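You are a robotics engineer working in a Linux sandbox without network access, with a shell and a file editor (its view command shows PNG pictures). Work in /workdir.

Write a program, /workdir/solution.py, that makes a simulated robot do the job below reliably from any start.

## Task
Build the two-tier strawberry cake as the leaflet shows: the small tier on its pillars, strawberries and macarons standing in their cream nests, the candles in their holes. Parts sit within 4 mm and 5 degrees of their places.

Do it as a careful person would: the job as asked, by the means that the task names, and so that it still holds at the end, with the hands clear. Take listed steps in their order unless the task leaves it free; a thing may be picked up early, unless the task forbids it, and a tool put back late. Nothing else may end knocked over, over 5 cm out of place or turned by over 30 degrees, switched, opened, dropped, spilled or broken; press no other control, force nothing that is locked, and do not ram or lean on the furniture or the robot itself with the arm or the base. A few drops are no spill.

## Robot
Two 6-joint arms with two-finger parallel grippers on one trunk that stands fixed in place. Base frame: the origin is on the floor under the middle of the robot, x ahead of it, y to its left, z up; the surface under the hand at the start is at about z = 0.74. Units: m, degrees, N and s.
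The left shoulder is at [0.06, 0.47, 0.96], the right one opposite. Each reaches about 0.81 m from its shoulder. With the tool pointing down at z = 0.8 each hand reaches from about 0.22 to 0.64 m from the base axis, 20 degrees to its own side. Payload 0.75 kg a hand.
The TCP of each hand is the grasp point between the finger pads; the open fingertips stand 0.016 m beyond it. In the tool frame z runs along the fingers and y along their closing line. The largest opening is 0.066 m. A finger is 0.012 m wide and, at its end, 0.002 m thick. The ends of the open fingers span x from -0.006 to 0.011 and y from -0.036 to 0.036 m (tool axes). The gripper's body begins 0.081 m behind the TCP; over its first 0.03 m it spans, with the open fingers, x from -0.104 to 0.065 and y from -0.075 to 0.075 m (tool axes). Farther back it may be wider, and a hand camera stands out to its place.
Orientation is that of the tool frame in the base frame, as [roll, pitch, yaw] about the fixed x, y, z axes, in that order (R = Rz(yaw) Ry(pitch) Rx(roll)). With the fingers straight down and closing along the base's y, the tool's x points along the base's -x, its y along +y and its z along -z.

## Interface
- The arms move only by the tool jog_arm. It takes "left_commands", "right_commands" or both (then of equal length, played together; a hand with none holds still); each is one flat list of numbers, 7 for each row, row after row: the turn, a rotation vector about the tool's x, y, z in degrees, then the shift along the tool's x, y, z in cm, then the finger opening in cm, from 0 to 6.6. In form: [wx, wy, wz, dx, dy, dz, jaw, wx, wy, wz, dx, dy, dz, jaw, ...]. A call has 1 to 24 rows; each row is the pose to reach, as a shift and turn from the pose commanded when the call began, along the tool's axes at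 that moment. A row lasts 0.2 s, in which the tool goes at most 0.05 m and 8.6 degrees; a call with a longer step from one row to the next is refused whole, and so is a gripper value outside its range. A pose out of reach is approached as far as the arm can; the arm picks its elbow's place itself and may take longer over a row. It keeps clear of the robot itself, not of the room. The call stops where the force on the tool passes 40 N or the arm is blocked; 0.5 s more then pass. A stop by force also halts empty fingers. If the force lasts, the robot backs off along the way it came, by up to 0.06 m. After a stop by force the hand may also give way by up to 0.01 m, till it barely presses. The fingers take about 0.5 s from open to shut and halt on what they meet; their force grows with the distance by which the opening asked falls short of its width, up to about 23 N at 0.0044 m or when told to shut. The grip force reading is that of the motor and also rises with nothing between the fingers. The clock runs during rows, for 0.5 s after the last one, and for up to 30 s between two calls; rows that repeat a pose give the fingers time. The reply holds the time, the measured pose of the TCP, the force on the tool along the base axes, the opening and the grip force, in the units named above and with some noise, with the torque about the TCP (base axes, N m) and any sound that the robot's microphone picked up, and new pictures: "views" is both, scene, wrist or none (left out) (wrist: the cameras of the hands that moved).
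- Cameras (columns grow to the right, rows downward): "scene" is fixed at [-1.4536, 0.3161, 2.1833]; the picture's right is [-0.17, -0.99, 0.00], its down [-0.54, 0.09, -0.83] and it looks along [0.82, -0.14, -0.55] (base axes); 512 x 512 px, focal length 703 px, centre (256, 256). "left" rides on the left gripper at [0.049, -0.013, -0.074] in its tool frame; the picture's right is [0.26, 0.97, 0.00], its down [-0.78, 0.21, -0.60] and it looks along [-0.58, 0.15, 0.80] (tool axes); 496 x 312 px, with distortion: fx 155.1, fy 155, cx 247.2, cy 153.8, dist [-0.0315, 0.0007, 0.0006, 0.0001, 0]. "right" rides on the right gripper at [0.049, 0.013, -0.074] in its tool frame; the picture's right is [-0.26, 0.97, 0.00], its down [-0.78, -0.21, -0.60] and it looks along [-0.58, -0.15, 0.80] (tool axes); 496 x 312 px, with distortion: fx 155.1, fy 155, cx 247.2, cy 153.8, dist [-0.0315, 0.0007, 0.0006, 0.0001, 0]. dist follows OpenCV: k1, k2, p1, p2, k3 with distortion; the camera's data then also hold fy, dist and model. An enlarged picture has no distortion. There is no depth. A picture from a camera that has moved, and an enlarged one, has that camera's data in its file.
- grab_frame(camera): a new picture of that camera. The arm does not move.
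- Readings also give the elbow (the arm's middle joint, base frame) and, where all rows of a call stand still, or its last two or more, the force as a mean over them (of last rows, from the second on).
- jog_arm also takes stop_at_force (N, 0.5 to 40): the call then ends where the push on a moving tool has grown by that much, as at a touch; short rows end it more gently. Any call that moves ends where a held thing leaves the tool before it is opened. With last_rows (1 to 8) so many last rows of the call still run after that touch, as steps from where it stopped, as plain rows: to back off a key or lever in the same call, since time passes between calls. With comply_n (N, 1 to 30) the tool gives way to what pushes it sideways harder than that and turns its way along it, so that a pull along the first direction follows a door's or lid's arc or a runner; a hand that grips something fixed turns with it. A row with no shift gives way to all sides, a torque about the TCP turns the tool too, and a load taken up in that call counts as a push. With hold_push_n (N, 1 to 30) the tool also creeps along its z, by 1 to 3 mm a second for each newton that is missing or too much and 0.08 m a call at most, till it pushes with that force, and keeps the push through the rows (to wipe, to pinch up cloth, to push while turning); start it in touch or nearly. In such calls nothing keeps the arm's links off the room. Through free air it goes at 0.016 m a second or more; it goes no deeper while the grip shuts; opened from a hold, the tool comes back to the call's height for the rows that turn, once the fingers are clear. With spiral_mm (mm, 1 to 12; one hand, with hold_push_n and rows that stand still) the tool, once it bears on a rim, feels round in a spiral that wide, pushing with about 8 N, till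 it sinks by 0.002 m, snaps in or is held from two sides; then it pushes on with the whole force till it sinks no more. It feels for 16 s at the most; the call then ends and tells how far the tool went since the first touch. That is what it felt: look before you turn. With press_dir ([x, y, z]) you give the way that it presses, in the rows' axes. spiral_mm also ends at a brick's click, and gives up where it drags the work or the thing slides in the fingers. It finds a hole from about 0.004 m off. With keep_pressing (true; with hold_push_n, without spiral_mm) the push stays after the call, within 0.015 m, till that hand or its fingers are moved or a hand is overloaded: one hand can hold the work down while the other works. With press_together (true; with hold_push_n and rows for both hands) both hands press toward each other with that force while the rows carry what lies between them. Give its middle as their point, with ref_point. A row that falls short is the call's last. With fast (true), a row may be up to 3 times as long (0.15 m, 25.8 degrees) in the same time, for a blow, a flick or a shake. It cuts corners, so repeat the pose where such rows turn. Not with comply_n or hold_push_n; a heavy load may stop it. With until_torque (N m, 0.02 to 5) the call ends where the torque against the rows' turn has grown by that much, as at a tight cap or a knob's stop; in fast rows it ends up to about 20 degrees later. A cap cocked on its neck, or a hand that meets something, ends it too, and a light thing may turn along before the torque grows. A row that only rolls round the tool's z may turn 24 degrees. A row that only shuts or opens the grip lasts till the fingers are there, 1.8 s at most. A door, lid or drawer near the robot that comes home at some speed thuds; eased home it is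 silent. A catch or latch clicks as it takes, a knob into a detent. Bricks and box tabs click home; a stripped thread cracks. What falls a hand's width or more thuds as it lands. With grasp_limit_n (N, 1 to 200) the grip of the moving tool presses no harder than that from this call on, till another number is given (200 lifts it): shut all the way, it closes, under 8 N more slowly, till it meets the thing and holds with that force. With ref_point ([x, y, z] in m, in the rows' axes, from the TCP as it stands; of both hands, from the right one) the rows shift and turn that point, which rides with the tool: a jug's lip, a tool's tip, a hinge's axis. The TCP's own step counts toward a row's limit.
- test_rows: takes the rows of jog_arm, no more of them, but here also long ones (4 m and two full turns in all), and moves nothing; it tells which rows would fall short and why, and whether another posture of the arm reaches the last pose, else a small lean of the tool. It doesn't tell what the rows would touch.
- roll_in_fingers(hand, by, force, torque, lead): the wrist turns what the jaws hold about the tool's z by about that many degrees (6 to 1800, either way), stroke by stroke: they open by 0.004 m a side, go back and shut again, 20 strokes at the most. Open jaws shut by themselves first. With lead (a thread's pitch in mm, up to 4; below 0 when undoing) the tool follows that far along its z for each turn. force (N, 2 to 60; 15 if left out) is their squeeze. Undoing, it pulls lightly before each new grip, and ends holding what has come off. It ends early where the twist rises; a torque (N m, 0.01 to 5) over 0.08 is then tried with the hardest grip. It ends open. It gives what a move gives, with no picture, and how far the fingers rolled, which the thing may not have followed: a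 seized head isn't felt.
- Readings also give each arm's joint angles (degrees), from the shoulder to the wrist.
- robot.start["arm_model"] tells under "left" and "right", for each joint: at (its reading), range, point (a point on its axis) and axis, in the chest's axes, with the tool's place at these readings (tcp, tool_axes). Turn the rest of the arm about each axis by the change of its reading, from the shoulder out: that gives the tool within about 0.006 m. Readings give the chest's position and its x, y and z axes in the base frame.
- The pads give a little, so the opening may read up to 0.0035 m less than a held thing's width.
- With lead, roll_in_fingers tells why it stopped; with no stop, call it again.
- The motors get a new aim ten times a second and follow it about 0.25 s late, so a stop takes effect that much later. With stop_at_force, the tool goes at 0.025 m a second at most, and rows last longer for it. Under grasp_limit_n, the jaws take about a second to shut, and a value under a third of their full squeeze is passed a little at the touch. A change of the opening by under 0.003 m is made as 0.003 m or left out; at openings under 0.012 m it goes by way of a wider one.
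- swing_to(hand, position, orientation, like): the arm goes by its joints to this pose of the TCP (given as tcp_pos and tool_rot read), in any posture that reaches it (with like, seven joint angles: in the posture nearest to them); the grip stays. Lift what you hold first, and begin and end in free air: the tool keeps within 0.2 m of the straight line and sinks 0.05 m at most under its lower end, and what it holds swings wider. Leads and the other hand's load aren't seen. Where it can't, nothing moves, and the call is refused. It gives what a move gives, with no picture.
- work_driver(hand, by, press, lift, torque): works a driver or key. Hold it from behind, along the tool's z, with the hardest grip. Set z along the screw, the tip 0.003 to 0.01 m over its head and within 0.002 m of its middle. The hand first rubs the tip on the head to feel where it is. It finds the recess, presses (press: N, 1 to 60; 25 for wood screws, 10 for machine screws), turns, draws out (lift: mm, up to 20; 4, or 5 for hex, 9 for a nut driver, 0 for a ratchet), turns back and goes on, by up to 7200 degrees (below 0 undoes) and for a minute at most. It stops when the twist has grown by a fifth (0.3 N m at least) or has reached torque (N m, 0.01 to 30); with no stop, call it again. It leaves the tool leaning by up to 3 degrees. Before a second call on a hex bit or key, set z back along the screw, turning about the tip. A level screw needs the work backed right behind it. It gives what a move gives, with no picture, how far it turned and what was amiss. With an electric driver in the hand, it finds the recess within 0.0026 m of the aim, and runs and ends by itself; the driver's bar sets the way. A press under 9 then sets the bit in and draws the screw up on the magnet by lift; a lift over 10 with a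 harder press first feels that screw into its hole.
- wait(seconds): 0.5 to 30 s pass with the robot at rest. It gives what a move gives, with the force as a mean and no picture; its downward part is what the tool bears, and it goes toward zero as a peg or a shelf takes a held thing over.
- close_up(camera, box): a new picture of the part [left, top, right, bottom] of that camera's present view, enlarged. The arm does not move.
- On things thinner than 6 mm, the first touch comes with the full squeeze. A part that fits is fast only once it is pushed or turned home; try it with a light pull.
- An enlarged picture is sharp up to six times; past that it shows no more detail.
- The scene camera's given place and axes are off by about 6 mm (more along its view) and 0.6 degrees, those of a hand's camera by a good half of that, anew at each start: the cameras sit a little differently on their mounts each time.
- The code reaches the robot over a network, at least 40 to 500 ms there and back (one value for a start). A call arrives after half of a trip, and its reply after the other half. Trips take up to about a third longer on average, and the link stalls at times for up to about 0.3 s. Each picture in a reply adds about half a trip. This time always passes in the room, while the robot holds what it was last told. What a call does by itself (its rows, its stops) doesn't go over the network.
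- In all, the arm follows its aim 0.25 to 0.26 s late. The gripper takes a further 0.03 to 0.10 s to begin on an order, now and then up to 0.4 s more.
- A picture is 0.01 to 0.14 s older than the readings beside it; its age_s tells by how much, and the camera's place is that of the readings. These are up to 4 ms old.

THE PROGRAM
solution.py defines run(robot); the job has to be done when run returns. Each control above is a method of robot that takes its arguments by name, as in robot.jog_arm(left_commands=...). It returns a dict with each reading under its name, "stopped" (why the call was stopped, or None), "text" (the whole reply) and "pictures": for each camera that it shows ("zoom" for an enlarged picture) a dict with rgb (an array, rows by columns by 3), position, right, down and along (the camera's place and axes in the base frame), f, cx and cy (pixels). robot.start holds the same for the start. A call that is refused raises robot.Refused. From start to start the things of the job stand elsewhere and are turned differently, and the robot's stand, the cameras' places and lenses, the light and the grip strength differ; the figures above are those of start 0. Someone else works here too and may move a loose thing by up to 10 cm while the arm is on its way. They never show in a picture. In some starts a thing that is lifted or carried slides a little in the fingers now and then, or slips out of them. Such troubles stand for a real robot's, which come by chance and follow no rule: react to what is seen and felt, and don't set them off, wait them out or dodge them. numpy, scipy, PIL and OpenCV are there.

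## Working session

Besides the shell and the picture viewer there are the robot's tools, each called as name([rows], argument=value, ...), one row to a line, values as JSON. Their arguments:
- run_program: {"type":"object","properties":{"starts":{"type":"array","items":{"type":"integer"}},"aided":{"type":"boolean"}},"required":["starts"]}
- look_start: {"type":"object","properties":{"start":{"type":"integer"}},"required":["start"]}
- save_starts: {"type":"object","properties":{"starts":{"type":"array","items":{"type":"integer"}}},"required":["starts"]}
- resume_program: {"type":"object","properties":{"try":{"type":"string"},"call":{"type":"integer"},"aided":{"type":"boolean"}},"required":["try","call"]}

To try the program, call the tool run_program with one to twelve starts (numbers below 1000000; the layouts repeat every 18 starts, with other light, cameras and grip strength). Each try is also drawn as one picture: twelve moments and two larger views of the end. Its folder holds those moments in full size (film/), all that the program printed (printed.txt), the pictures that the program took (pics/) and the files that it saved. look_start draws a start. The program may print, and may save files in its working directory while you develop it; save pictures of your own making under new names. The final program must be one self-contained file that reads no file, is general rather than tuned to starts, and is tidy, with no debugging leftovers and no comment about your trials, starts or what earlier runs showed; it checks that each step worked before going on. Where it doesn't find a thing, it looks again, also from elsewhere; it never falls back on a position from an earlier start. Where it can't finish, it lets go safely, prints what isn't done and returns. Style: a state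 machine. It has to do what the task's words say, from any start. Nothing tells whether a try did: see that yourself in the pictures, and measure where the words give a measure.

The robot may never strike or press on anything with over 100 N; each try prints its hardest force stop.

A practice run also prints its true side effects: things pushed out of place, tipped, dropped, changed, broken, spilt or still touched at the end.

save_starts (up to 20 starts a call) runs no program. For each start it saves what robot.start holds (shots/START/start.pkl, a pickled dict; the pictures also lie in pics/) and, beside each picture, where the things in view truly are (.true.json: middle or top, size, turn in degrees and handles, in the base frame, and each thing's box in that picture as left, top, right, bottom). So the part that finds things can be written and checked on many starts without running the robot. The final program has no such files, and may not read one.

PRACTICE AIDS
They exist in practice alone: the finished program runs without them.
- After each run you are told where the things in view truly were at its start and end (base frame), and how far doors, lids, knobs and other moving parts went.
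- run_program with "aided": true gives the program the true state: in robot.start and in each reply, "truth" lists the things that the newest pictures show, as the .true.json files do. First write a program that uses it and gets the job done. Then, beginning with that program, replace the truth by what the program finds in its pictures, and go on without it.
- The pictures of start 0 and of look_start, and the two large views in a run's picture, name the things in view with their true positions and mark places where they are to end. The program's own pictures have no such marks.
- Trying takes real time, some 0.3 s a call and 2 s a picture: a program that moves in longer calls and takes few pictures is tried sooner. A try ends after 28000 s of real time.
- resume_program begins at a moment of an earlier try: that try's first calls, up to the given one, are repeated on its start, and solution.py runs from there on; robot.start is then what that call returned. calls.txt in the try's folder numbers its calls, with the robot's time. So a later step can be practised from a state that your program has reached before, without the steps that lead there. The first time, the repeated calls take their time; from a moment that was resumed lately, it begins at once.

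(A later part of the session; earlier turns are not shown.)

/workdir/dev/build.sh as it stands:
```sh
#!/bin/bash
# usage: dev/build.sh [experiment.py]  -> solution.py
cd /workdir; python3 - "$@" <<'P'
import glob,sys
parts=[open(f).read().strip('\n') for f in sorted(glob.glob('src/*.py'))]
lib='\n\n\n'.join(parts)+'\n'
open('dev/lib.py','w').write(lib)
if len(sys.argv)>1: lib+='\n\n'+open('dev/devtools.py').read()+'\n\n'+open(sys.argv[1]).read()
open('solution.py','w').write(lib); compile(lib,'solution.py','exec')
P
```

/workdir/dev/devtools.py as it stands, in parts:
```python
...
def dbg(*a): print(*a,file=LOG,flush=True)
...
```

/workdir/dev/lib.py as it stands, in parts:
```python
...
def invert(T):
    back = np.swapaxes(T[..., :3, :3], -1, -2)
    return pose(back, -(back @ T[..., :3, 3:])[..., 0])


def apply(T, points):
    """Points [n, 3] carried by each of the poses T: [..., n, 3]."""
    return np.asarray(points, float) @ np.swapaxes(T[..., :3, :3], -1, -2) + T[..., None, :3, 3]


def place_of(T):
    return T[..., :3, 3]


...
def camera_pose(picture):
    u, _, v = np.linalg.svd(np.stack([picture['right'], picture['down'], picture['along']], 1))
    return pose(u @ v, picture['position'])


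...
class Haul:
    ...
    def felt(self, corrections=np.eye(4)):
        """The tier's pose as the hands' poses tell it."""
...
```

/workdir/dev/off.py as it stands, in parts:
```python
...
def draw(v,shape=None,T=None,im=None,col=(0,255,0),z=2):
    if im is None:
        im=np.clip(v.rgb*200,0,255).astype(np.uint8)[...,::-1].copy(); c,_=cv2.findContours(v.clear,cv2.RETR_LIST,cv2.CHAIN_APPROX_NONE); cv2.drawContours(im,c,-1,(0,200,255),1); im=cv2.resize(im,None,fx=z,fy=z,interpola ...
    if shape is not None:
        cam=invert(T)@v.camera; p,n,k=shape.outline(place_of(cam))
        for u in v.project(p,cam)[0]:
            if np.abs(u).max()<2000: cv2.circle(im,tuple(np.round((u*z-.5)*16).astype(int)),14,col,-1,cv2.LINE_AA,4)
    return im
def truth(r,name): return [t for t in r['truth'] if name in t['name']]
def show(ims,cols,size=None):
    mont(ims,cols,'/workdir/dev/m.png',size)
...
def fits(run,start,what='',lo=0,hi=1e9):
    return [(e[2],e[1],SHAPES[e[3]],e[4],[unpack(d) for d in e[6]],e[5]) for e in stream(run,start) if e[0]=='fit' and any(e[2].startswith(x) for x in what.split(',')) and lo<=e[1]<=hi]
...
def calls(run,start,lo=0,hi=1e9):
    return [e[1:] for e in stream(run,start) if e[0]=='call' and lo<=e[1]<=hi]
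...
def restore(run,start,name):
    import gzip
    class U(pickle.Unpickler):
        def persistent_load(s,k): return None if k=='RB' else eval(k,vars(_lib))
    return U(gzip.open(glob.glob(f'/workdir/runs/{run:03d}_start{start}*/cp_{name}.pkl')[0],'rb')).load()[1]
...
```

```bash
cd /workdir; ls runs | tail -2; cut -c1-150 runs/040_start0/dbg.txt | head -150
```

```text
039_start0
040_start0
><lambda> [623] t1134
>choose_haul [623] t1134
HAUL [623] t1134 small tier c4.1 (386,-249,-51°) (386,-249,-51°) (508,31,-95°) (508,31,-95°) seat [('left', 45), ('right', 23)]
 [627] near sup 0.67 [145] [97] [ 0.3  1.1 -1.2  0.8  0.4  0.9]
 [628] near sup 0.68 [145] [98] [ 0.3  1.5 -1.1  0.9  0.3  1.1]
 [630] near sup 1.00 [62] [62] [ 0.3 -0.7  0.  -0.4 -0.6 -0. ]
 [634] take [-0.5  0.2  0.9]
 [635] width 0.026 0.028
 [638] take [0.5 1.2 0.6]
 [639] width 0.0232 0.028
 [645] anchor left sup 0.76 [125] [95] [ 0.6  0.   0.1  0.1 -0.2  0.1]
 [646] anchor right sup 0.71 [48] [34] [ 0.2  1.8 -0.3  0.1 -0.1 -0.7]
 [647] held tier sup 0.67 [36] [24] [ -5.6  -1.6 -11.5   3.3  -0.6  -0.4]
 [647] tier line [-3.4  3.6 -8.8  3.3 -0.4 -0.1]
 [649] tier line [-0.5  2.  -1.7  3.3 -0.4  0.2]
 [651] tier line [ 0.1  2.4  1.5  3.3 -0.2 -0.2]
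 [653] tier line [-0.8  2.7 -0.7  3.3 -0.1 -0.2]
 [656] tier down 5.6694 [ 1.1 -1.3 -9.3  3.3  0.5 -0.2]
>locate [663] t1233
 [668] cake sup 0.76 [120] [91] [ 0.7  0.  -0.6 -0.4 -0.6  0. ]
 [668] seat []
 [671] anchor left sup 0.82 [68] [56] [-0.1  0.6 -0.1  0.2 -0.1 -0. ]
 [674] anchor left sup 0.75 [72] [54] [ 0.3  0.7 -1.   0.2 -0.1  0.2]
 [677] anchor left sup 0.86 [43] [37] [-0.1 -0.4 -0.9  0.2  0.1  0.2]
 [677] seat again sup 0.15 [159  98 147] [30 21 11] [-3.9 -4.1 13.6  2.3  6.6  4.5]
TROUBLE [677] locate the small tier is not where it was ['locate', 'check_seat']
>recover [677] t1254
>locate [677] t1254
 [679] cake sup 0.77 [90] [69] [ 1.8  0.3 -1.7  0.5 -1.7  0. ]
 [679] seat []
 [682] anchor left sup 0.85 [67] [57] [-0.2 -0.1 -1.   0.3 -0.2  0.2]
 [685] anchor left sup 0.79 [62] [49] [-0.6  0.6 -0.1  0.2 -0.1  0. ]
 [688] anchor left sup 0.76 [54] [41] [-0.3 -0.   0.   0.  -0.3  0.1]
 [688] seat again sup 0.17 [ 73 114 148] [ 2 41 15] [-6.4 -7.2 11.4  0.1  7.9  1.3]
TROUBLE [688] locate the small tier is not where it was ['locate', 'check_seat']
>recover [688] t1267
>locate [688] t1267
 [690] cake sup 0.76 [93] [71] [-0.8 -0.1  0.1  0.2 -0.   0.1]
 [690] seat []
 [693] anchor left sup 0.78 [105] [82] [ 0.  -0.2 -0.9  0.  -0.   0.1]
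 [696] anchor left sup 0.69 [81] [56] [ 0.3  0.4 -0.8  0.3 -0.1  0.1]
 [699] anchor left sup 0.75 [73] [55] [ 0.   0.6 -0.6  0.2  0.1 -0.1]
 [699] seat again sup 0.26 [153  99 160] [39 21 46] [-14.3  -4.    8.3  -8.7   3.4   0.8]
TROUBLE [699] locate the small tier is not where it was ['locate', 'check_seat']
>recover [699] t1282
>locate [699] t1282
 [705] cake sup 0.71 [103] [73] [-0.1  0.7 -0.5  0.6 -0.2  0. ]
 [710] small sup 0.05 [167 161] [10  8] [ 0.4  2.2 -1.4 -0.1  0.  73.9]
 [716] small sup 0.05 [167 161 166 161 173] [16  8  7  7  4] [-0.3  2.  -3.3 -0.1  0.  73.6]
TROUBLE [716] locate the small tier is nowhere to be seen ['locate', 'locate_small_tier', 'find_small_tier']
>recover [716] t1305
>locate [716] t1305
 [721] small sup 0.06 [165 175] [11  9] [  3.2  -3.7   0.2   0.1   0.1 -36.4]
 [727] small sup 0.05 [166 173 170 167 166] [ 8 11 13  7  2] [  0.5  -3.9  -0.2   0.2  -0.3 131.2]
TROUBLE [727] locate the small tier is nowhere to be seen ['locate', 'locate_small_tier', 'find_small_tier']
>recover [727] t1322
>locate [727] t1322
 [732] small sup 0.02 [167 168] [0 7] [ 1.3 -8.5 -3.7 -0.  -0.1 68.5]
 [738] small sup 0.05 [169 166 169 160 168] [ 6  8  2 14  9] [ -3.2   2.   -2.4  -0.   -0.1 -95.6]
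TROUBLE [738] locate the small tier is nowhere to be seen ['locate', 'locate_small_tier', 'find_small_tier']
>recover [738] t1339
>locate [738] t1339
 [743] small sup 0.04 [167 171] [6 9] [ 0.4 -1.4 -4.8 -0.1 -0.1 39.2]
 [749] small sup 0.05 [172 166 169 168 166] [ 3  4 11 10 11] [ -2.7   1.7  -4.9  -0.2  -0.2 -86.5]
TROUBLE [749] locate the small tier is nowhere to be seen ['locate', 'locate_small_tier', 'find_small_tier']
>recover [749] t1356
>locate [749] t1356
 [754] small sup 0.03 [171 166] [8 1] [ -0.2  -1.7  -1.4   0.    0.  -89.5]
 [760] small sup 0.03 [171 163 166 169 166] [8 0 4 6 5] [  1.2  -0.2  -0.3  -0.   -0.2 -89.3]
TROUBLE [760] locate the small tier is nowhere to be seen ['locate', 'locate_small_tier', 'find_small_tier']
>recover [760] t1372
>locate [760] t1372
 [766] small sup 0.05 [166 167] [9 6] [   4.2    2.2    0.6    0.1   -0.1 -141.8]
 [772] small sup 0.04 [170 166 170 172 167] [5 9 6 6 9] [  2.3   0.4   0.4   0.    0.1 130.2]
TROUBLE [772] locate the small tier is nowhere to be seen ['locate', 'locate_small_tier', 'find_small_tier']
>recover [772] t1390
>locate [772] t1390
 [776] small sup 0.06 [174 165] [14  6] [   7.7    4.3    0.1   -0.3   -0.1 -152.1]
 [783] small sup 0.05 [166 168 168 170 166] [ 7  5  8 12 11] [ 4.2 -0.2  2.7 -0.3 -0.  99.2]
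TROUBLE [783] locate the small tier is nowhere to be seen ['locate', 'locate_small_tier', 'find_small_tier']
>recover [783] t1408
>locate [783] t1408
 [788] small sup 0.04 [164 166] [4 9] [  2.9  -6.   -3.9  -0.2   0.1 137.7]
 [794] small sup 0.04 [164 165 161 169 172] [ 6  7  4 10  6] [  0.2  -3.1  -5.    0.    0.  143.4]
TROUBLE [794] locate the small tier is nowhere to be seen ['locate', 'locate_small_tier', 'find_small_tier']
>recover [794] t1425
>locate [794] t1425
 [799] small sup 0.05 [165 168] [12  6] [   1.8    3.4    1.5   -0.2   -0.1 -138.6]
 [805] small sup 0.04 [167 166 176 168 168] [5 4 8 6 7] [  0.3   3.9   2.4   0.2  -0.  139.8]
TROUBLE [805] locate the small tier is nowhere to be seen ['locate', 'locate_small_tier', 'find_small_tier']
>recover [805] t1442
>locate [805] t1442
 [810] small sup 0.05 [166 166] [10  7] [  -1.5    2.2   -0.6    0.    -0.2 -143.3]
 [816] small sup 0.04 [167 170 168 168 174] [9 4 8 1 9] [ -1.1   4.2   0.1  -0.   -0.1 143. ]
TROUBLE [816] locate the small tier is nowhere to be seen ['locate', 'locate_small_tier', 'find_small_tier']
>recover [816] t1458
>locate [816] t1458
 [821] small sup 0.04 [169 170] [ 4 11] [  1.9  -5.4   0.3  -0.   -0.  129.2]
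 [827] small sup 0.05 [169 169 166 168 166] [ 7 11  6 11  6] [ -1.2  -5.2   0.    0.1   0.  125.3]
TROUBLE [827] locate the small tier is nowhere to be seen ['locate', 'locate_small_tier', 'find_small_tier']
>recover [827] t1476
>locate [827] t1476
 [832] small sup 0.02 [166 158] [3 4] [  4.9  -5.1  -6.8   0.   -0.  -48. ]
 [838] small sup 0.03 [166 167 173 166 166] [3 9 7 3 7] [   2.9   -4.1   -7.4   -0.1    0.  -151.5]
TROUBLE [838] locate the small tier is nowhere to be seen ['locate', 'locate_small_tier', 'find_small_tier']
>recover [838] t1493
>locate [838] t1493
 [843] small sup 0.06 [166 164] [10  9] [  0.4  -3.8  -5.3  -0.1   0.1 -47.1]
 [849] small sup 0.04 [166 166 166 166 173] [8 5 8 4 9] [  5.3  -1.7  -7.7  -0.2   0.  138.4]
TROUBLE [849] locate the small tier is nowhere to be seen ['locate', 'locate_small_tier', 'find_small_tier']
>recover [849] t1511
>locate [849] t1511
 [855] small sup 0.05 [165 167] [ 6 11] [-4.6  2.1 -3.3  0.   0.  42.1]
 [861] small sup 0.05 [165 167 166 158 169] [ 6 11  6 10  6] [-4.8  2.4 -3.2  0.1  0.  42.4]
TROUBLE [861] locate the small tier is nowhere to be seen ['locate', 'locate_small_tier', 'find_small_tier']
>recover [861] t1530
>locate [861] t1530
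 [865] small sup 0.05 [167 163] [10  5] [  4.9   4.4   3.6  -0.    0.2 138.9]
 [871] small sup 0.05 [167 163 169 163 159] [ 9  6  5  5 18] [  2.6   4.    5.2   0.4  -0.1 137.2]
TROUBLE [871] locate the small tier is nowhere to be seen ['locate', 'locate_small_tier', 'find_small_tier']
>recover [871] t1544
>locate [871] t1544
 [875] small sup 0.04 [169 160] [7 7] [  1.8   1.8   1.4   0.1  -0.  135.8]
 [882] small sup 0.03 [169 162 166 173 163] [6 9 3 8 3] [  0.5  -3.4   0.6   0.1   0.  135. ]
TROUBLE [882] locate the small tier is nowhere to be seen ['locate', 'locate_small_tier', 'find_small_tier']
>recover [882] t1561
>locate [882] t1561
 [887] small sup 0.04 [166 175] [8 6] [   1.5   -9.1   -3.     0.3    0.1 -144.2]
 [893] small sup 0.05 [174 166 170 166 163] [ 8 10  8  6  9] [  4.8  -6.7  -0.7  -0.1   0.1 -83.8]
TROUBLE [893] locate the small tier is nowhere to be seen ['locate', 'locate_small_tier', 'find_small_tier']
>recover [893] t1578
>locate [893] t1578
 [897] small sup 0.03 [171 161] [2 8] [ 0.9 -0.7 -1.6 -0.   0.  32.7]
 [903] small sup 0.04 [166 167 168 176 167] [7 5 9 8 1] [ -1.9   2.6  -1.4  -0.   -0.2 140.2]
TROUBLE [903] locate the small tier is nowhere to be seen ['locate', 'locate_small_tier', 'find_small_tier']
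>recover [903] t1592
>locate [903] t1592
 [907] small sup 0.02 [169 160] [2 3] [ -0.1   2.9  -4.3  -0.   -0.1 137.5]
 [913] small sup 0.03 [170 163 172 166 165] [2 4 8 6 7] [ -1.2   1.4  -3.    0.    0.2 -97.2]
TROUBLE [913] locate the small tier is nowhere to be seen ['locate', 'locate_small_tier', 'find_small_tier']
>recover [913] t1607
>locate [913] t1607
 [919] small sup 0.03 [166 166] [6 5] [  -0.4   -0.1   -3.3   -0.     0.  -157.6]
 [925] small sup 0.04 [174 168 172 166 165] [7 4 6 7 7] [  -0.8    0.    -4.1    0.    -0.1 -104.8]
TROUBLE [925] locate the small tier is nowhere to be seen ['locate', 'locate_small_tier', 'find_small_tier']
>recover [925] t1626
>locate [925] t1626
 [930] small sup 0.05 [173 163] [7 9] [  0.2  -5.4  -4.4   0.   -0.1 -93.7]
 [936] small sup 0.05 [174 163 166 170 167] [10  5 12 11  7] [ -1.6  -4.5  -2.8  -0.3   0.1 -97.5]
TROUBLE [936] locate the small tier is nowhere to be seen ['locate', 'locate_small_tier', 'find_small_tier']
```

```bash
cd /workdir/dev; cat > t22.py <<'P'
from off import *
ims=[]
for k,n,sh,T,vs,g in fits(40,'0','held,near,anchor',623,647):
    print(k,n,place_of(T)*1000,place_of(g)*1000)
    if n>=630: ims.append(draw(vs[0],sh,T,draw(vs[0],sh,g,z=1.4,col=(0,0,255)),z=1.4))
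show(ims,2)
for n,nm,k,r in calls(40,'0',623,664):
    t=[t for t in r.get('truth',[]) if 'small' in t['name']]
    print(n,nm,k.get('camera',''),np.array(r.get('left_tcp_pos',[]))*1000,np.array(r.get('right_tcp_pos',[]))*1000,r.get('left_gripper_width',''),r.get('right_gripper_width',''),[(x['centre'],x['yaw'],x.get('tilt')) for x in t] if nm=='close_up' else '')
P
timeout 100 python3 t22.py
```

```text
near 627 [ 386.64 -248.84  800.72] [ 386.21 -249.61  801.89]
near 628 [ 386.61 -248.53  800.79] [ 386.21 -249.61  801.89]
near 630 [ 386.26 -250.1   801.9 ] [ 386.21 -249.61  801.89]
anchor left 645 [508.81  31.83 813.52] [508.33  31.84 813.44]
anchor right 646 [508.53  33.56 813.09] [508.33  31.84 813.44]
held tier 647 [508.73  35.62 924.57] [509.8   29.89 936.04]
624 jog_arm  [ 294.8  481.9 1131.2] [ 289.6 -477.2 1131.7] 0.066 0.066 
625 jog_arm  [ 361.6 -130.   870.2] [ 289.2 -477.4 1131.2] 0.0545 0.066 
626 jog_arm  [ 300.8 -177.6  824.2] [ 289.1 -477.4 1131.1] 0.0545 0.066 
627 close_up left [] []   [([0.382, -0.251, 0.774], -52.0, 0)]
628 close_up left [] []   [([0.382, -0.251, 0.774], -52.0, 0)]
629 jog_arm  [ 300.8 -178.4  824.4] [ 438.  -329.5  821.4] 0.0545 0.054 
630 close_up right [] []   [([0.382, -0.251, 0.774], -52.0, 0)]
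631 jog_arm  [ 305.3 -186.1  805.9] [ 438.5 -329.2  821.5] 0.0398 0.054 
632 jog_arm  [ 304.8 -185.7  805.5] [ 439.  -329.   821.2] 0.0398 0.054 
633 jog_arm  [ 305.3 -184.7  804.2] [ 439.3 -328.8  821.2] 0.0398 0.054 
634 jog_arm  [ 311.7 -192.7  778.6] [ 439.5 -328.6  821.1] 0.0398 0.054 
635 jog_arm  [ 313.5 -192.7  778.3] [ 439.5 -328.6  821.4] 0.026 0.054 
636 jog_arm  [ 314.7 -192.7  778.5] [ 435.8 -324.1  800. ] 0.0238 0.0423 
637 jog_arm  [ 315.2 -192.8  778.6] [ 436.3 -326.2  798.6] 0.0232 0.0423 
638 jog_arm  [ 315.5 -192.9  778.2] [ 432.5 -322.5  773.1] 0.0232 0.0423 
639 jog_arm  [ 315.6 -193.   778.2] [ 432.2 -321.3  772.5] 0.0232 0.0232 
640 jog_arm  [ 317.6 -191.5  919.4] [ 432.5 -322.8  919.4] 0.023 0.023 
641 jog_arm  [ 317.6 -191.5  919.9] [ 432.7 -322.8  919.6] 0.023 0.023 
642 jog_arm  [429.4  -2.4 912.4] [ 471.2 -167.5  918.8] 0.023 0.023 
643 jog_arm  [505.1 110.6 910.1] [494.7 -57.9 919. ] 0.0227 0.0227 
644 jog_arm  [505.3 110.2 896. ] [494.2 -58.3 903. ] 0.0227 0.0227 
645 close_up left [] []   [([0.505, 0.028, 0.906], -97.0, 0)]
646 close_up right [] []   [([0.505, 0.028, 0.906], -97.0, 0)]
647 close_up right [] []   [([0.505, 0.028, 0.906], -97.0, 0)]
648 jog_arm  [496.2 107.9 908.5] [485.4 -61.5 915.5] 0.0227 0.0227 
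649 jog_arm  [503.4 107.7 902.5] [493.2 -61.6 909.5] 0.0227 0.0227 
650 jog_arm  [496.7 107.1 912.3] [485.  -62.5 915.8] 0.0227 0.0227 
651 jog_arm  [504.9 106.8 905.8] [492.9 -62.4 911.9] 0.0227 0.0227 
652 jog_arm  [496.2 107.4 908.2] [484.2 -62.9 913.9] 0.0227 0.0227 
653 jog_arm  [505.6 107.8 903.5] [493.2 -61.6 909.2] 0.0227 0.0227 
654 jog_arm  [496.4 106.6 910.5] [484.7 -63.3 916.1] 0.0227 0.0227 
655 jog_arm  [504.3 106.8 903.6] [493.  -63.  908.9] 0.0227 0.0227 
656 jog_arm  [504.8 106.3 895.6] [492.4 -63.6 899.4] 0.0227 0.0227 
657 jog_arm  [504.4 106.6 890.2] [492.6 -63.1 895. ] 0.023 0.0227 
658 jog_arm  [503.9 107.1 890.1] [492.6 -63.  895. ] 0.023 0.0227 
659 jog_arm  [503.8 106.9 890.3] [491.7 -63.1 895.6] 0.023 0.0227 
660 jog_arm  [505.  106.3 890.5] [491.6 -63.3 895.8] 0.038 0.0232 
661 jog_arm  [517.  123.1 932.7] [491.7 -63.2 896. ] 0.038 0.0232 
662 jog_arm  [517.6 123.3 933.2] [492.8 -63.1 895.8] 0.038 0.0375 
663 jog_arm  [517.9 123.4 934.6] [503.2 -73.9 944.5] 0.038 0.0372 
664 jog_arm  [518.7 123.8 935.6] [ 289.8 -478.1 1130.5] 0.038 0.0372 
```

View /workdir/dev/m.png

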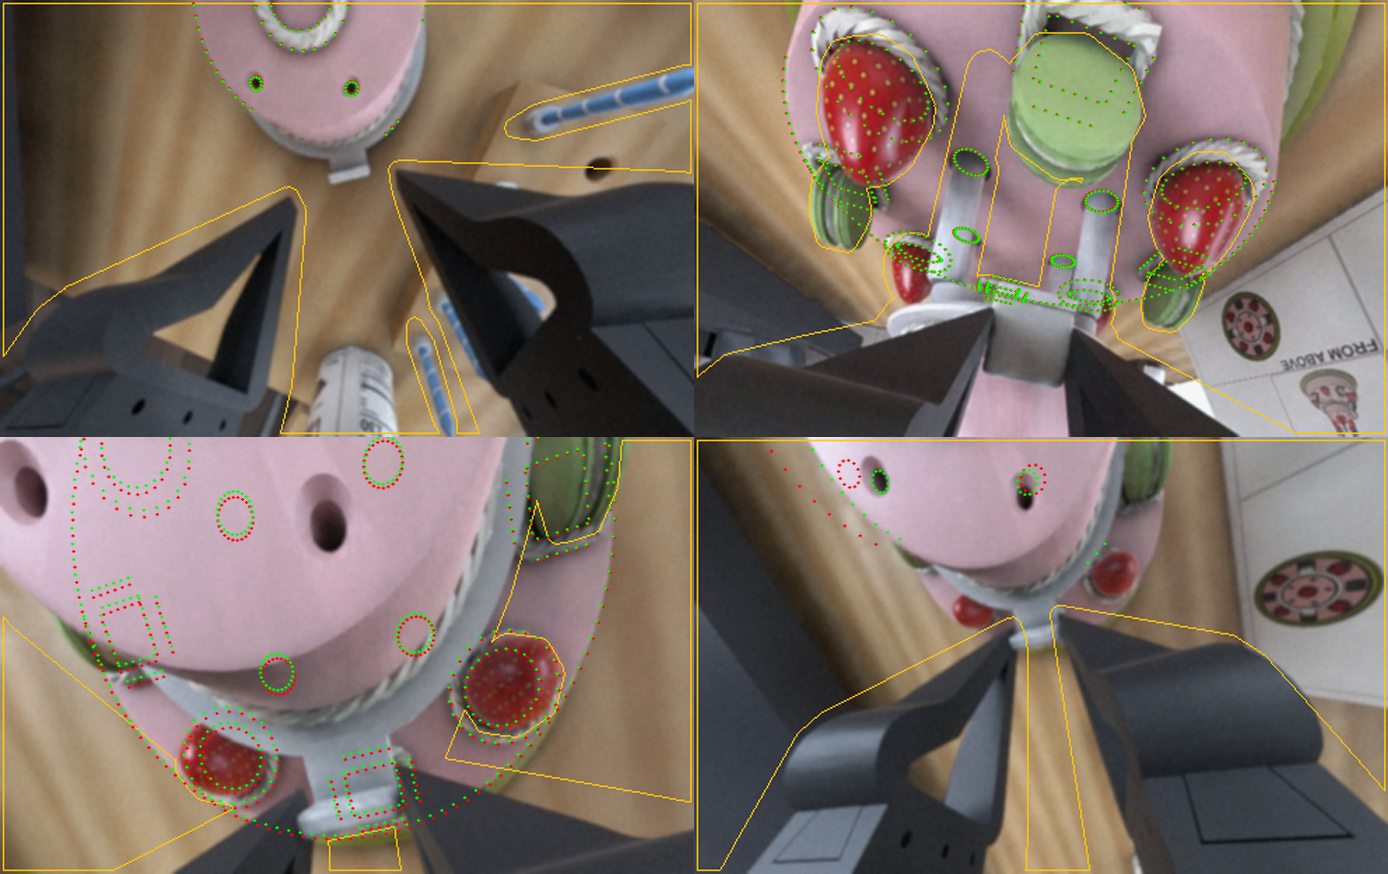

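```bash
cd /workdir/dev; cat > t22.py <<'P'
from off import *
ims=[]
for k,n,sh,T,vs,g in fits(40,'0','seat again',660,690):
    for v in vs: ims.append(draw(v,z=1.4))
show(ims[:4],2)
for n,nm,k,r in calls(40,'0',640,680):
    t=[t for t in r.get('truth',[]) if 'small' in t['name']]
    if t and n>655: print(n,t[0]); break
for n,nm,k,r in calls(40,'0',639,663):
    if nm=='jog_arm': print(n,np.array(r['left_ft_force']),np.array(r['right_ft_force']),np.array(r['left_tool_rot']),np.array(r['right_tool_rot']))
P
timeout 100 python3 t22.py; ls ../runs/040_start0/film
```

```text
656 {'name': 'small cake tier', 'centre': [0.503, 0.023, 0.905], 'size': [0.168, 0.134, 0.068], 'yaw': -96.0, 'tilt': 14, 'foot_top_z': [0.855, 0.955]}
639 [-1.6  3.6  3.6] [-1.1  0.1  1.5] [171.   45.8 117.5] [-176.8  -20.3  128.7]
640 [ 0.   0.9 -6.7] [ 1.7  0.5 -5.9] [170.5  45.9 116.7] [-176.2  -19.8  127.2]
641 [-1.1  1.2 -5.3] [ 2.4  1.4 -5.1] [170.5  45.9 116.7] [-176.2  -19.8  127.2]
642 [ 7.  -8.2 -3.4] [-9.4 -6.1 -2.3] [173.   41.6  90.5] [-178.7  -18.6  100.5]
643 [-11.4   5.6  -1.4] [-11.1 -10.   -2.8] [176.6  39.9  76.6] [179.2 -18.9  83.5]
644 [-0.9  1.9  2. ] [0.2 0.4 1.4] [176.3  39.9  76.6] [179.2 -19.2  83.7]
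648 [ 7.9 -3.4 -5.3] [ 3.5  3.5 -5.4] [-179.2   39.6   79.5] [-177.2  -19.3   82.3]
649 [-11.8   4.5  -1.6] [-11.4  -9.1  -4.1] [-179.2   39.6   79.8] [-177.   -19.1   82.3]
650 [-1.4  2.5 -5.2] [ 9.1  6.5 -2.9] [-174.9   39.2   82.5] [-173.7  -19.3   80.7]
651 [-11.8   4.9  -1.6] [-12.7  -9.7  -1.7] [-174.8   39.2   82.9] [-173.3  -19.3   80.5]
652 [ 4.2 -2.  -5.5] [-4.7 -4.2 -1.9] [-170.5   38.5   85.9] [-170.   -19.3   79.6]
653 [-12.2   6.1  -1.3] [-13.9 -10.   -2.9] [-170.7   38.6   85.9] [-170.   -19.2   79.3]
654 [-0.1  0.9 -5. ] [-3.9 -2.6 -3.5] [-166.4   37.9   89.1] [-166.4  -18.9   78.2]
655 [-13.9   5.6  -1.8] [-12.7  -9.6  -2.2] [-166.4   37.9   89.2] [-166.3  -18.8   78.2]
656 [-2.4  2.   1.3] [-4.7 -3.7 -2.1] [-166.7   37.9   89.2] [-166.3  -18.7   78.2]
657 [-3.4  2.3  2.7] [-2.2 -3.   3.8] [-166.7   38.    89.1] [-166.6  -19.    78.7]
658 [-8.   3.6 -1.3] [-2.3 -3.1  2.2] [-166.6   38.    89.1] [-166.5  -19.    78.7]
659 [-6.6  2.9 -1.7] [-6.  -4.6 -1.4] [-166.6   38.    89.1] [-166.3  -18.9   78.7]
660 [ 2.  -1.4 -0.1] [-4.9 -4.6 -2.1] [-166.9   38.1   89. ] [-166.3  -18.9   78.8]
661 [-0.6  0.1 -3.7] [-4.4 -3.4 -2. ] [-166.3   38.1   89.8] [-166.4  -18.9   78.8]
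662 [-0.4 -0.6 -4.1] [8.5 6.6 1.2] [-166.4   38.2   89.8] [-166.7  -19.    78.7]
663 [ 0.5 -0.9 -3.4] [-13.2  -8.4  -2. ] [-166.6   38.2   89.7] [-166.4  -18.8   78.4]
00_686s.png
01_765s.png
02_852s.png
03_945s.png
04_1051s.png
05_1167s.png
06_1229s.png
07_1366s.png
08_1516s.png
09_1684s.png
10_1868s.png
11_2019s.png
```

View /workdir/dev/m.png

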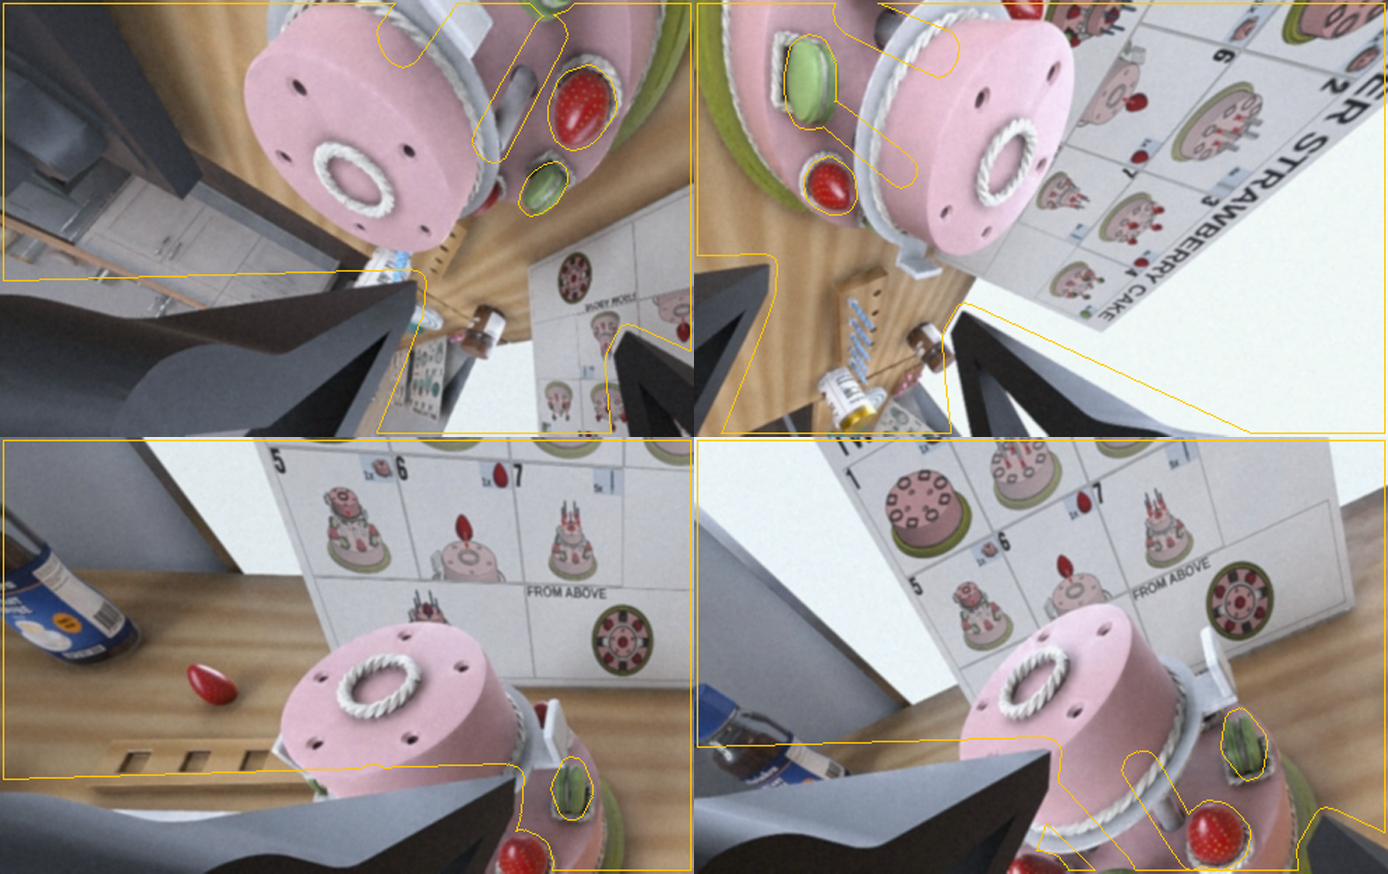

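```bash
cd /workdir/dev; cat > t22.py <<'P'
from off import *
for n,nm,k,r in calls(40,'0',626,648):
    t=[t for t in r.get('truth',[]) if 'small' in t['name']]
    if t and n in(630,645): print(n,t[0])
for run in (36,37,38):
  try:
    log=pickle.load(open(glob.glob(f'/workdir/runs/{run:03d}_start0*/log.pkl')[0],'rb')); last=None
    for i,e in enumerate(log):
        if isinstance(e[2],dict):
            t=[t for t in e[2].get('truth',[]) if 'small' in t['name']]
            if t and t[0]['centre'][2]>.8 and str(t[0])!=last: last=str(t[0]); print(run,i,t[0]['centre'],t[0]['yaw'],t[0]['tilt'],t[0]['foot_top_z'])
  except Exception as ex: print(run,ex)
P
timeout 100 python3 t22.py | head -30; grep -h TRUE ../runs/039_start0/dbg.txt | head -12; cut -c1-140 ../runs/038_start0/dbg.txt | tail -32
```

```text
630 {'name': 'small cake tier', 'centre': [0.382, -0.251, 0.774], 'size': [0.168, 0.134, 0.068], 'yaw': -52.0, 'tilt': 0, 'foot_top_z': [0.74, 0.808]}
645 {'name': 'small cake tier', 'centre': [0.505, 0.028, 0.906], 'size': [0.168, 0.134, 0.068], 'yaw': -97.0, 'tilt': 0, 'foot_top_z': [0.872, 0.941]}
38 94 [0.365, -0.204, 0.918] -72.0 3 [0.879, 0.957]
38 98 [0.448, -0.033, 0.921] -85.0 2 [0.884, 0.959]
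38 99 [0.481, 0.041, 0.921] -90.0 1 [0.884, 0.957]
38 102 [0.484, 0.042, 0.905] -89.0 2 [0.868, 0.942]
38 105 [0.487, 0.042, 0.901] -89.0 0 [0.867, 0.936]
38 108 [0.488, 0.04, 0.906] -90.0 6 [0.863, 0.948]
38 109 [0.489, 0.04, 0.906] -91.0 7 [0.862, 0.951]
38 110 [0.49, 0.041, 0.904] -91.0 0 [0.87, 0.938]
   TRUE [-0.6 -0.  -0.1] 0 
   TRUE [ 0.  -1.6 -0.1] 0 
   TRUE [ 0.6  0.  -0.1] 0 
   TRUE [-0.   0.6 -0.1] 0 
   TRUE [ 0.1 -0.3  0. ] 0 
   TRUE [-1.1  0.3  0. ] 0 
   TRUE [-0.7  1.1  0. ] 0 
   TRUE [-0.3 -0.1  0. ] 0 
felt (488, 43, 3) (488, 44, 3)
 [440] cake sup 0.82 [267] [218] [ 0.   1.5 -0.4 -0.  -0.2  0.2]
(488, 45, 3) ([0.485, 0.045, 0.781], -87.0, 0)
CP shifted 440
slide [(386, -249, -51), (378, -224, -61), (370, -199, -71)] 2.9217422811360425
 [444] near sup 1.00 [73] [73] [-0.9  1.5 -0.4 -0.  -0.2  0.1]
 [446] take [ 0.52 -0.16  0.73]
 [447] width 0.026 0.028
([0.368, -0.205, 0.774], -71.0, 0) [(0.0235, array([-3.9, -8.8,  2.3]))]
 [458] small sup 0.87 [149 129] [140 102] [ 1.9 -2.3 -1.2 -0.2  0.1  1.3]
(371, -202, -70) ([0.368, -0.205, 0.774], -71.0, 0)
CP slid 458
carry 2.653321844253661 [array([ 0.5 , -0.  , -0.87]), array([-0.71,  0.  , -0.71])]
 [462] near sup 0.55 [139] [77] [ 1.1 -0.  -0.8  0.5 -0.8 -0.6]
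 [464] take [ 0.21 -0.99  0.68]
 [465] width 0.026 0.028
 [467] near sup 0.49 [115] [56] [ 1.3  1.2 -1.8 -0.3 -0.7 -5.4]
 [470] take [-0.66  0.66  0.02]
 [471] width 0.0235 0.028
([0.367, -0.206, 0.774], -73.0, 0) [(0.026, array([-3.5,  9. ,  3.1])), (0.0235, array([-1.6, -1.8,  3.6]))]
([0.365, -0.204, 0.918], -72.0, 3) [(0.023, array([ 2.7, -5.8, -5.8])), (0.0232, array([ 1.7,  1. , -6.1]))]
[array([2.44, 0.1 , 9.07]), array([ 0.41, -0.83,  1.57])]
([0.481, 0.041, 0.921], -90.0, 1) [(0.023, array([-3.4,  1.9, -3.1])), (0.023, array([-7.8, -6.4, -0.8]))]
[array([2.4 , 0.72, 1.92]), array([0.92, 2.  , 1.53])]
([0.484, 0.042, 0.905], -89.0, 2) [(0.023, array([-7.3,  3.6,  1. ])), (0.023, array([ 0. , -0.4,  2.6]))]
[array([ 0.01, -0.64,  0.19]), array([-1.8 ,  0.98, -1.1 ])] ([0.485, 0.045, 0.781], -87.0, 0)
CP hover 484
([0.487, 0.042, 0.901], -89.0, 0) [(0.0232, array([ 0.2, -0.3,  6.2])), (0.0232, array([-1.2, -2.9,  8.3]))]
[array([-2.87,  1.25, -6.58]), array([ -4.86,   0.37, -10.63])]
([0.49, 0.041, 0.904], -91.0, 0) [(0.0413, array([ 0. , -0.4, -4.9])), (0.0415, array([-0.3,  0.3, -4.7]))]
CP tier 493
real 280 cpu 6 sim 933.3 {'jog_arm': array([ 79. , 259.1]), 'close_up': array([24.  , 15.43])}
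```

```bash
cd /workdir; cat src/50_calibration.py; cat > dev/e6.py <<'P'
def RESUME(rb):
    b=restore('/workdir/runs/039_start0/cp_623.pkl'); b.world.failures=[]
    return b
def shot(world,name,target,radius):
    p=RB.grab_frame(camera='scene')['pictures']['scene']; cam=camera_pose(p); s=apply(invert(cam),[target])[0]
    c=s[:2]/s[2]*p['f']+[p['cx'],p['cy']]; h=max(radius/s[2]*p['f'],43)
    r=RB.close_up(camera='scene',box=[int(c[0]-h),int(c[1]-h),int(c[0]+h),int(c[1]+h)])
    pickle.dump((r,world.cake.pose,world.small_tier.pose),open(name+'.pkl','wb'))
    t=truth(r['truth'],'small'); dbg(name,t and (t[0]['centre'],t[0]['yaw'],t[0]['tilt']))
_close=close_on
def close_on(m):
    _close(m); shot(W,'grip_'+m.arm.name,W.small_tier.middle,.13)
_take=take_tier
def take_tier(world,haul):
    global W; W=world; _take(world,haul)
def seat_tier(world,haul):
    for k in range(3):
        world.small_tier.pose=haul.felt()
        shot(world,'hover%d'%k,place_of(world.cake.pose)+.04*Z,.14)
        RB.wait(seconds=10)
    raise SystemExit
P
dev/build.sh dev/e6.py
```

```text
# ---------------------------------------------------------------------------
# Calibration: the large tier is the target that both hands' cameras measure
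# ---------------------------------------------------------------------------

def cake_template(yaw, scale, cell):
    half = int(0.13 / cell)
    template = np.zeros((2 * half + 1,) * 2, np.float32)
    corners = np.array([[1, 1, 0], [1, -1, 0], [-1, -1, 0], [-1, 1, 0]]) * [0.0133, 0.0151, 0]

    def cells(frame, points):
        return np.round((apply(turn(2, yaw) @ frame, points)[..., :2] * scale / cell + half) * 16).astype(np.int32)

    cv2.fillPoly(template, [cells(np.eye(4), 0.116 * circle(60))], -1, shift=4)
    cv2.fillPoly(template, [cells(np.eye(4), 0.107 * circle(60))], 1, shift=4)
    cv2.polylines(template, [*cells(ROUND_NESTS, 0.018 * circle(24)), *cells(SQUARE_NESTS, corners)], True, -2, 3,
                  shift=4)
    return template / np.float32(scale ** 2)


def spot_cake(view, near, span, yaws):
    """A rough pose of the large tier from one view, even by an arm that isn't calibrated yet."""
    cell, level = 0.002, TABLE + CAKE_HEIGHT
    line = np.arange(-span - 0.13, span + 0.13, cell)
    x, y = np.meshgrid(near[0] + line, near[1] + line)
    pink, shown = view.read(Tones.icing, np.stack([x, y, 0 * x + level], -1))
    pink, best = np.float32((pink - 0.5) * shown), (-np.inf,)
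    for yaw, scale in zip(*combinations(yaws, (0.92, 1, 1.08))):
        template = cake_template(yaw, scale, cell)
        _, score, _, corner = cv2.minMaxLoc(cv2.matchTemplate(pink, template, cv2.TM_CCORR))
        best = max(best, (score, yaw, scale, *line[np.add(corner, len(template) // 2)]))
    _, yaw, scale, dx, dy = best
    eye = place_of(view.camera)
    return shift(eye + (np.array([near[0] + dx, near[1] + dy, level]) - eye) / scale) @ turn(2, yaw)


def fit_cake(view, guess):
    fit = Fit(LARGE_TIER, guess, [view], freedom=(10, 10, 10, 5, 5, 5), reach=7, slop=(0.15, 0.05), frame=guess)
    return fit if fit.support > 0.45 and fit.matched.sum() > 60 else None


def balance_white(view, cake):
    """Make the cream look white to this camera."""
    rings = apply(cake @ ROUND_NESTS, 0.018 * circle(24) + 5 * MM * Z).reshape(-1, 3)
    pixels, _ = view.project(rings)
    colours = view.sample(view.rgb, pixels)[view.sample(view.clear, pixels) > 0]
    if len(colours) > 20:
        view.arm.white = view.arm.white * np.median(colours, 0)


class Calibration:
    """Finds the offsets of the joints, the cameras' true mounts and the pose of the large tier."""

    def __init__(self, arms):
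        self.arms, self.sightings = arms, []

    def add(self, view, fit):
        spread = fit.covariance + np.diag([0.4, 0.4, 0.4, 0.15, 0.15, 0.15]) ** 2
        self.sightings.append((view.arm, view.read_q, invert(view.camera) @ fit.pose,
                               np.linalg.inv(np.linalg.cholesky(spread))))

    def solve(self, cake):
        """Returns the cake's pose and each sighting's misfit in standard deviations."""
        owner, read_q, seen, whiten = (np.array(column) for column in zip(*self.sightings))
        expected = np.concatenate([[1.2, 0.3, 0.3, 3, 3, 3, 4, 4, 4, 0.4, 0.4, 0.4]] * 2 + [[200, 200, 1, 20]])

        def cake_at(x):
            return shift([*(place_of(cake)[:2] + x[24:26] * MM), TABLE + CAKE_HEIGHT + x[26] * MM]) @ turn(
                2, heading(cake[:3, 0]) + x[27])

        def misfits(x):
            cameras = np.zeros_like(seen)
            for arm, own in zip(self.arms, x[:24].reshape(2, 12)):
                cameras[owner == arm] = (arm.forward(read_q[owner == arm] + own[:6])
                                         @ shift(own[6:9] * MM) @ arm.stated_mount @ nudge([0, 0, 0, *own[9:]]))
            return (whiten @ as_nudge(invert(cameras @ seen) @ cake_at(x))[..., None])[..., 0]

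        x = np.zeros(28)
        for scale in (30, 5, 2):
            x = least_squares(lambda x: np.concatenate([misfits(x).ravel(), x / expected]), x, loss='cauchy',
                              f_scale=scale, x_scale=np.minimum(expected, 3), max_nfev=25).x
        for arm, own in zip(self.arms, x[:24].reshape(2, 12)):
            arm.offsets = own[:6]
            arm.mount = shift(own[6:9] * MM) @ arm.stated_mount @ nudge([0, 0, 0, *own[9:]])
        return cake_at(x), norm(misfits(x)) / np.sqrt(6)


def find_cake(world, arm):
    """Look from high up, at one stretch of the table after another, till the large tier shows."""
    for x, y in ((0.48, 0), (0.55, 0.1), (0.4, -0.1), (0.6, -0.15), (0.4, 0.25), (0.48, 0)):
        target = np.array([x, y, TABLE + CAKE_HEIGHT])
        world.post(arm, target, (0.3, 0.36), lambda q, side: norm(q - PARK) / 300 - side[:, 2])
        view = arm.look_at(target, 0.22)
        brightest = view.rgb.min(-1) > np.percentile(view.rgb.min(-1), 99)
        arm.white = arm.white * np.median(view.rgb[brightest], 0)
        guess = spot_cake(arm.look_at(target, 0.22), target, 0.2, np.arange(-45, 45, 5))
        view = arm.look_at(place_of(guess), 0.13)
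        fit = fit_cake(view, spot_cake(view, place_of(guess), 0.03, np.arange(-45, 45, 4)))
        if fit:
            balance_white(view, fit.pose)
            return fit.pose
    raise Trouble('the large tier is nowhere to be seen')


def calibrate(world, count=10):
    """Each camera measures the large tier from postures as unlike each other as can be. Returns its pose."""
    calibration = Calibration(world.arms)
    for arm in world.arms:
        arm.renew_aim()
    for arm in world.arms:
        world.travel(world.other(arm), PARK)
        cake, visited, seen = find_cake(world, arm), [], 0

        def likeness(q, side):
            gaps = [norm((q - old) * [1, 1.5, 1.5, 1, 1.3, 0.7]) for old in visited or [q + 1]]
            return 3 * np.maximum(np.abs(q[:, [3, 5]]) - [70, 100], 0).sum(1) - np.min(gaps, 0) + 0.2 * norm(q - arm.q)

        while seen < count:
            if len(visited) > 2 * count:
                raise Trouble(f'the {arm.name} camera could not be calibrated')
            world.post(arm, place_of(cake), (0.19, 0.33), likeness, lowest=42)
            visited.append(arm.q)
            view = arm.look_at(place_of(cake), 0.125)
            fit = fit_cake(view, spot_cake(view, place_of(cake), 0.06, heading(cake[:3, 0]) + np.arange(-8, 9, 4)))
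            if fit:
                calibration.add(view, fit)
                seen += 1
                if seen in (4, count):
                    cake, misfits = calibration.solve(cake)
                    note('cal', np.percentile(misfits, [50, 100]))
    return cake
```

resume_program(try="039_start0", call=623, aided=true)

```text
start 0: the program ran to its end; ended at 1225 s after 33 calls; force stops 0; side effects: tc upper is still touched; picture: runs/041_start0/film.png
truly, at the start (base frame, m): large cake tier middle [0.545, 0.018, 0.781], turned -92.0 degrees; small cake tier middle [0.382, -0.251, 0.774], turned -52.0 degrees; cake pillar middle [0.578, -0.243, 0.798], turned -82.0 degrees; cake pillar middle [0.585, -0.295, 0.798], turned -82.0 degrees; cake pillar middle [0.593, -0.346, 0.798], turned -82.0 degrees; cake pillar middle [0.6, -0.398, 0.798], turned -82.0 degrees; birthday candle middle [0.525, -0.237, 0.788], turned -82.0 degrees; birthday candle middle [0.531, -0.282, 0.788], turned -82.0 degrees; birthday candle middle [0.538, -0.328, 0.788], turned -82.0 degrees; birthday candle middle [0.544, -0.373, 0.788], turned -82.0 degrees; birthday candle middle [0.55, -0.419, 0.788], turned -82.0 degrees; hulled strawberry middle [0.284, 0.009, 0.759], turned -70.0 degrees; hulled strawberry middle [0.505, 0.239, 0.767], turned 152.0 degrees; hulled strawberry middle [0.692, 0.319, 0.759], turned -104.0 degrees; hulled strawberry middle [0.314, 0.123, 0.759], turned 47.0 degrees; hulled strawberry middle [0.684, 0.242, 0.759], turned 104.0 degrees
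truly, at the end (base frame, m): large cake tier middle [0.505, 0.031, 0.781], turned -96.0 degrees; small cake tier middle [0.507, 0.029, 0.903], turned -97.0 degrees; cake pillar middle [0.538, 0.058, 0.817], turned 10.0 degrees; cake pillar middle [0.478, 0.064, 0.817], turned -31.0 degrees; cake pillar middle [0.531, -0.002, 0.817], turned -33.0 degrees; cake pillar middle [0.471, 0.005, 0.817], turned -37.0 degrees; birthday candle middle [0.524, -0.237, 0.788], turned -82.0 degrees; birthday candle middle [0.531, -0.282, 0.788], turned -82.0 degrees; birthday candle middle [0.537, -0.328, 0.788], turned -82.0 degrees; birthday candle middle [0.544, -0.373, 0.788], turned -82.0 degrees; birthday candle middle [0.55, -0.419, 0.788], turned -82.0 degrees; hulled strawberry middle [0.439, -0.022, 0.833], turned -151.0 degrees; hulled strawberry middle [0.453, 0.098, 0.833], turned 133.0 degrees; hulled strawberry middle [0.692, 0.319, 0.759], turned -104.0 degrees; hulled strawberry middle [0.559, -0.035, 0.833], turned 23.0 degrees; hulled strawberry middle [0.571, 0.084, 0.833], turned 83.0 degrees
```

```bash
cd /workdir/dev; cut -c1-150 ../runs/041_start0/dbg.txt | tail -22; cat > t23.py <<'P'
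from off import *
ims=[pickle.load(open(f'/workdir/runs/041_start0/{n}.pkl','rb'))[0]['pictures']['zoom']['rgb'][...,::-1].copy() for n in ('grip_right','hover0')]
print(ims[0].shape); show([cv2.resize(i,None,fx=1.35,fy=1.35,interpolation=cv2.INTER_CUBIC) for i in ims],2)
P
python3 t23.py
```

```text
><lambda> [623] t1134
>choose_haul [623] t1134
HAUL [623] t1134 small tier c4.1 (386,-249,-51°) (386,-249,-51°) (508,31,-95°) (508,31,-95°) seat [('left', 45), ('right', 23)]
 [627] near sup 0.67 [145] [97] [ 0.2  1.5 -1.1  0.9  0.5  1. ]
 [628] near sup 0.70 [146] [102] [ 0.2  1.3 -1.1  0.9  0.4  1. ]
 [630] near sup 1.00 [63] [63] [ 0.5 -1.   0.1 -0.4 -0.6 -0. ]
 [634] take [-0.3 -0.2 -0.9]
 [635] width 0.026 0.028
grip_left ([0.382, -0.251, 0.774], -52.0, 0)
 [639] take [-0.4  1.2  0.5]
 [640] width 0.0232 0.028
grip_right ([0.382, -0.251, 0.774], -53.0, 0)
hover0 ([0.507, 0.029, 0.906], -97.0, 1)
hover1 ([0.506, 0.029, 0.904], -97.0, 1)
hover2 ([0.506, 0.029, 0.904], -97.0, 0)
real 169 cpu 1 sim 1225.2 {'jog_arm': array([17. , 75.9]), 'close_up': array([8. , 7.9]), 'grab_frame': array([5. , 4.8]), 'wait': array([ 3. , 79.5])
(512, 512, 3)
```

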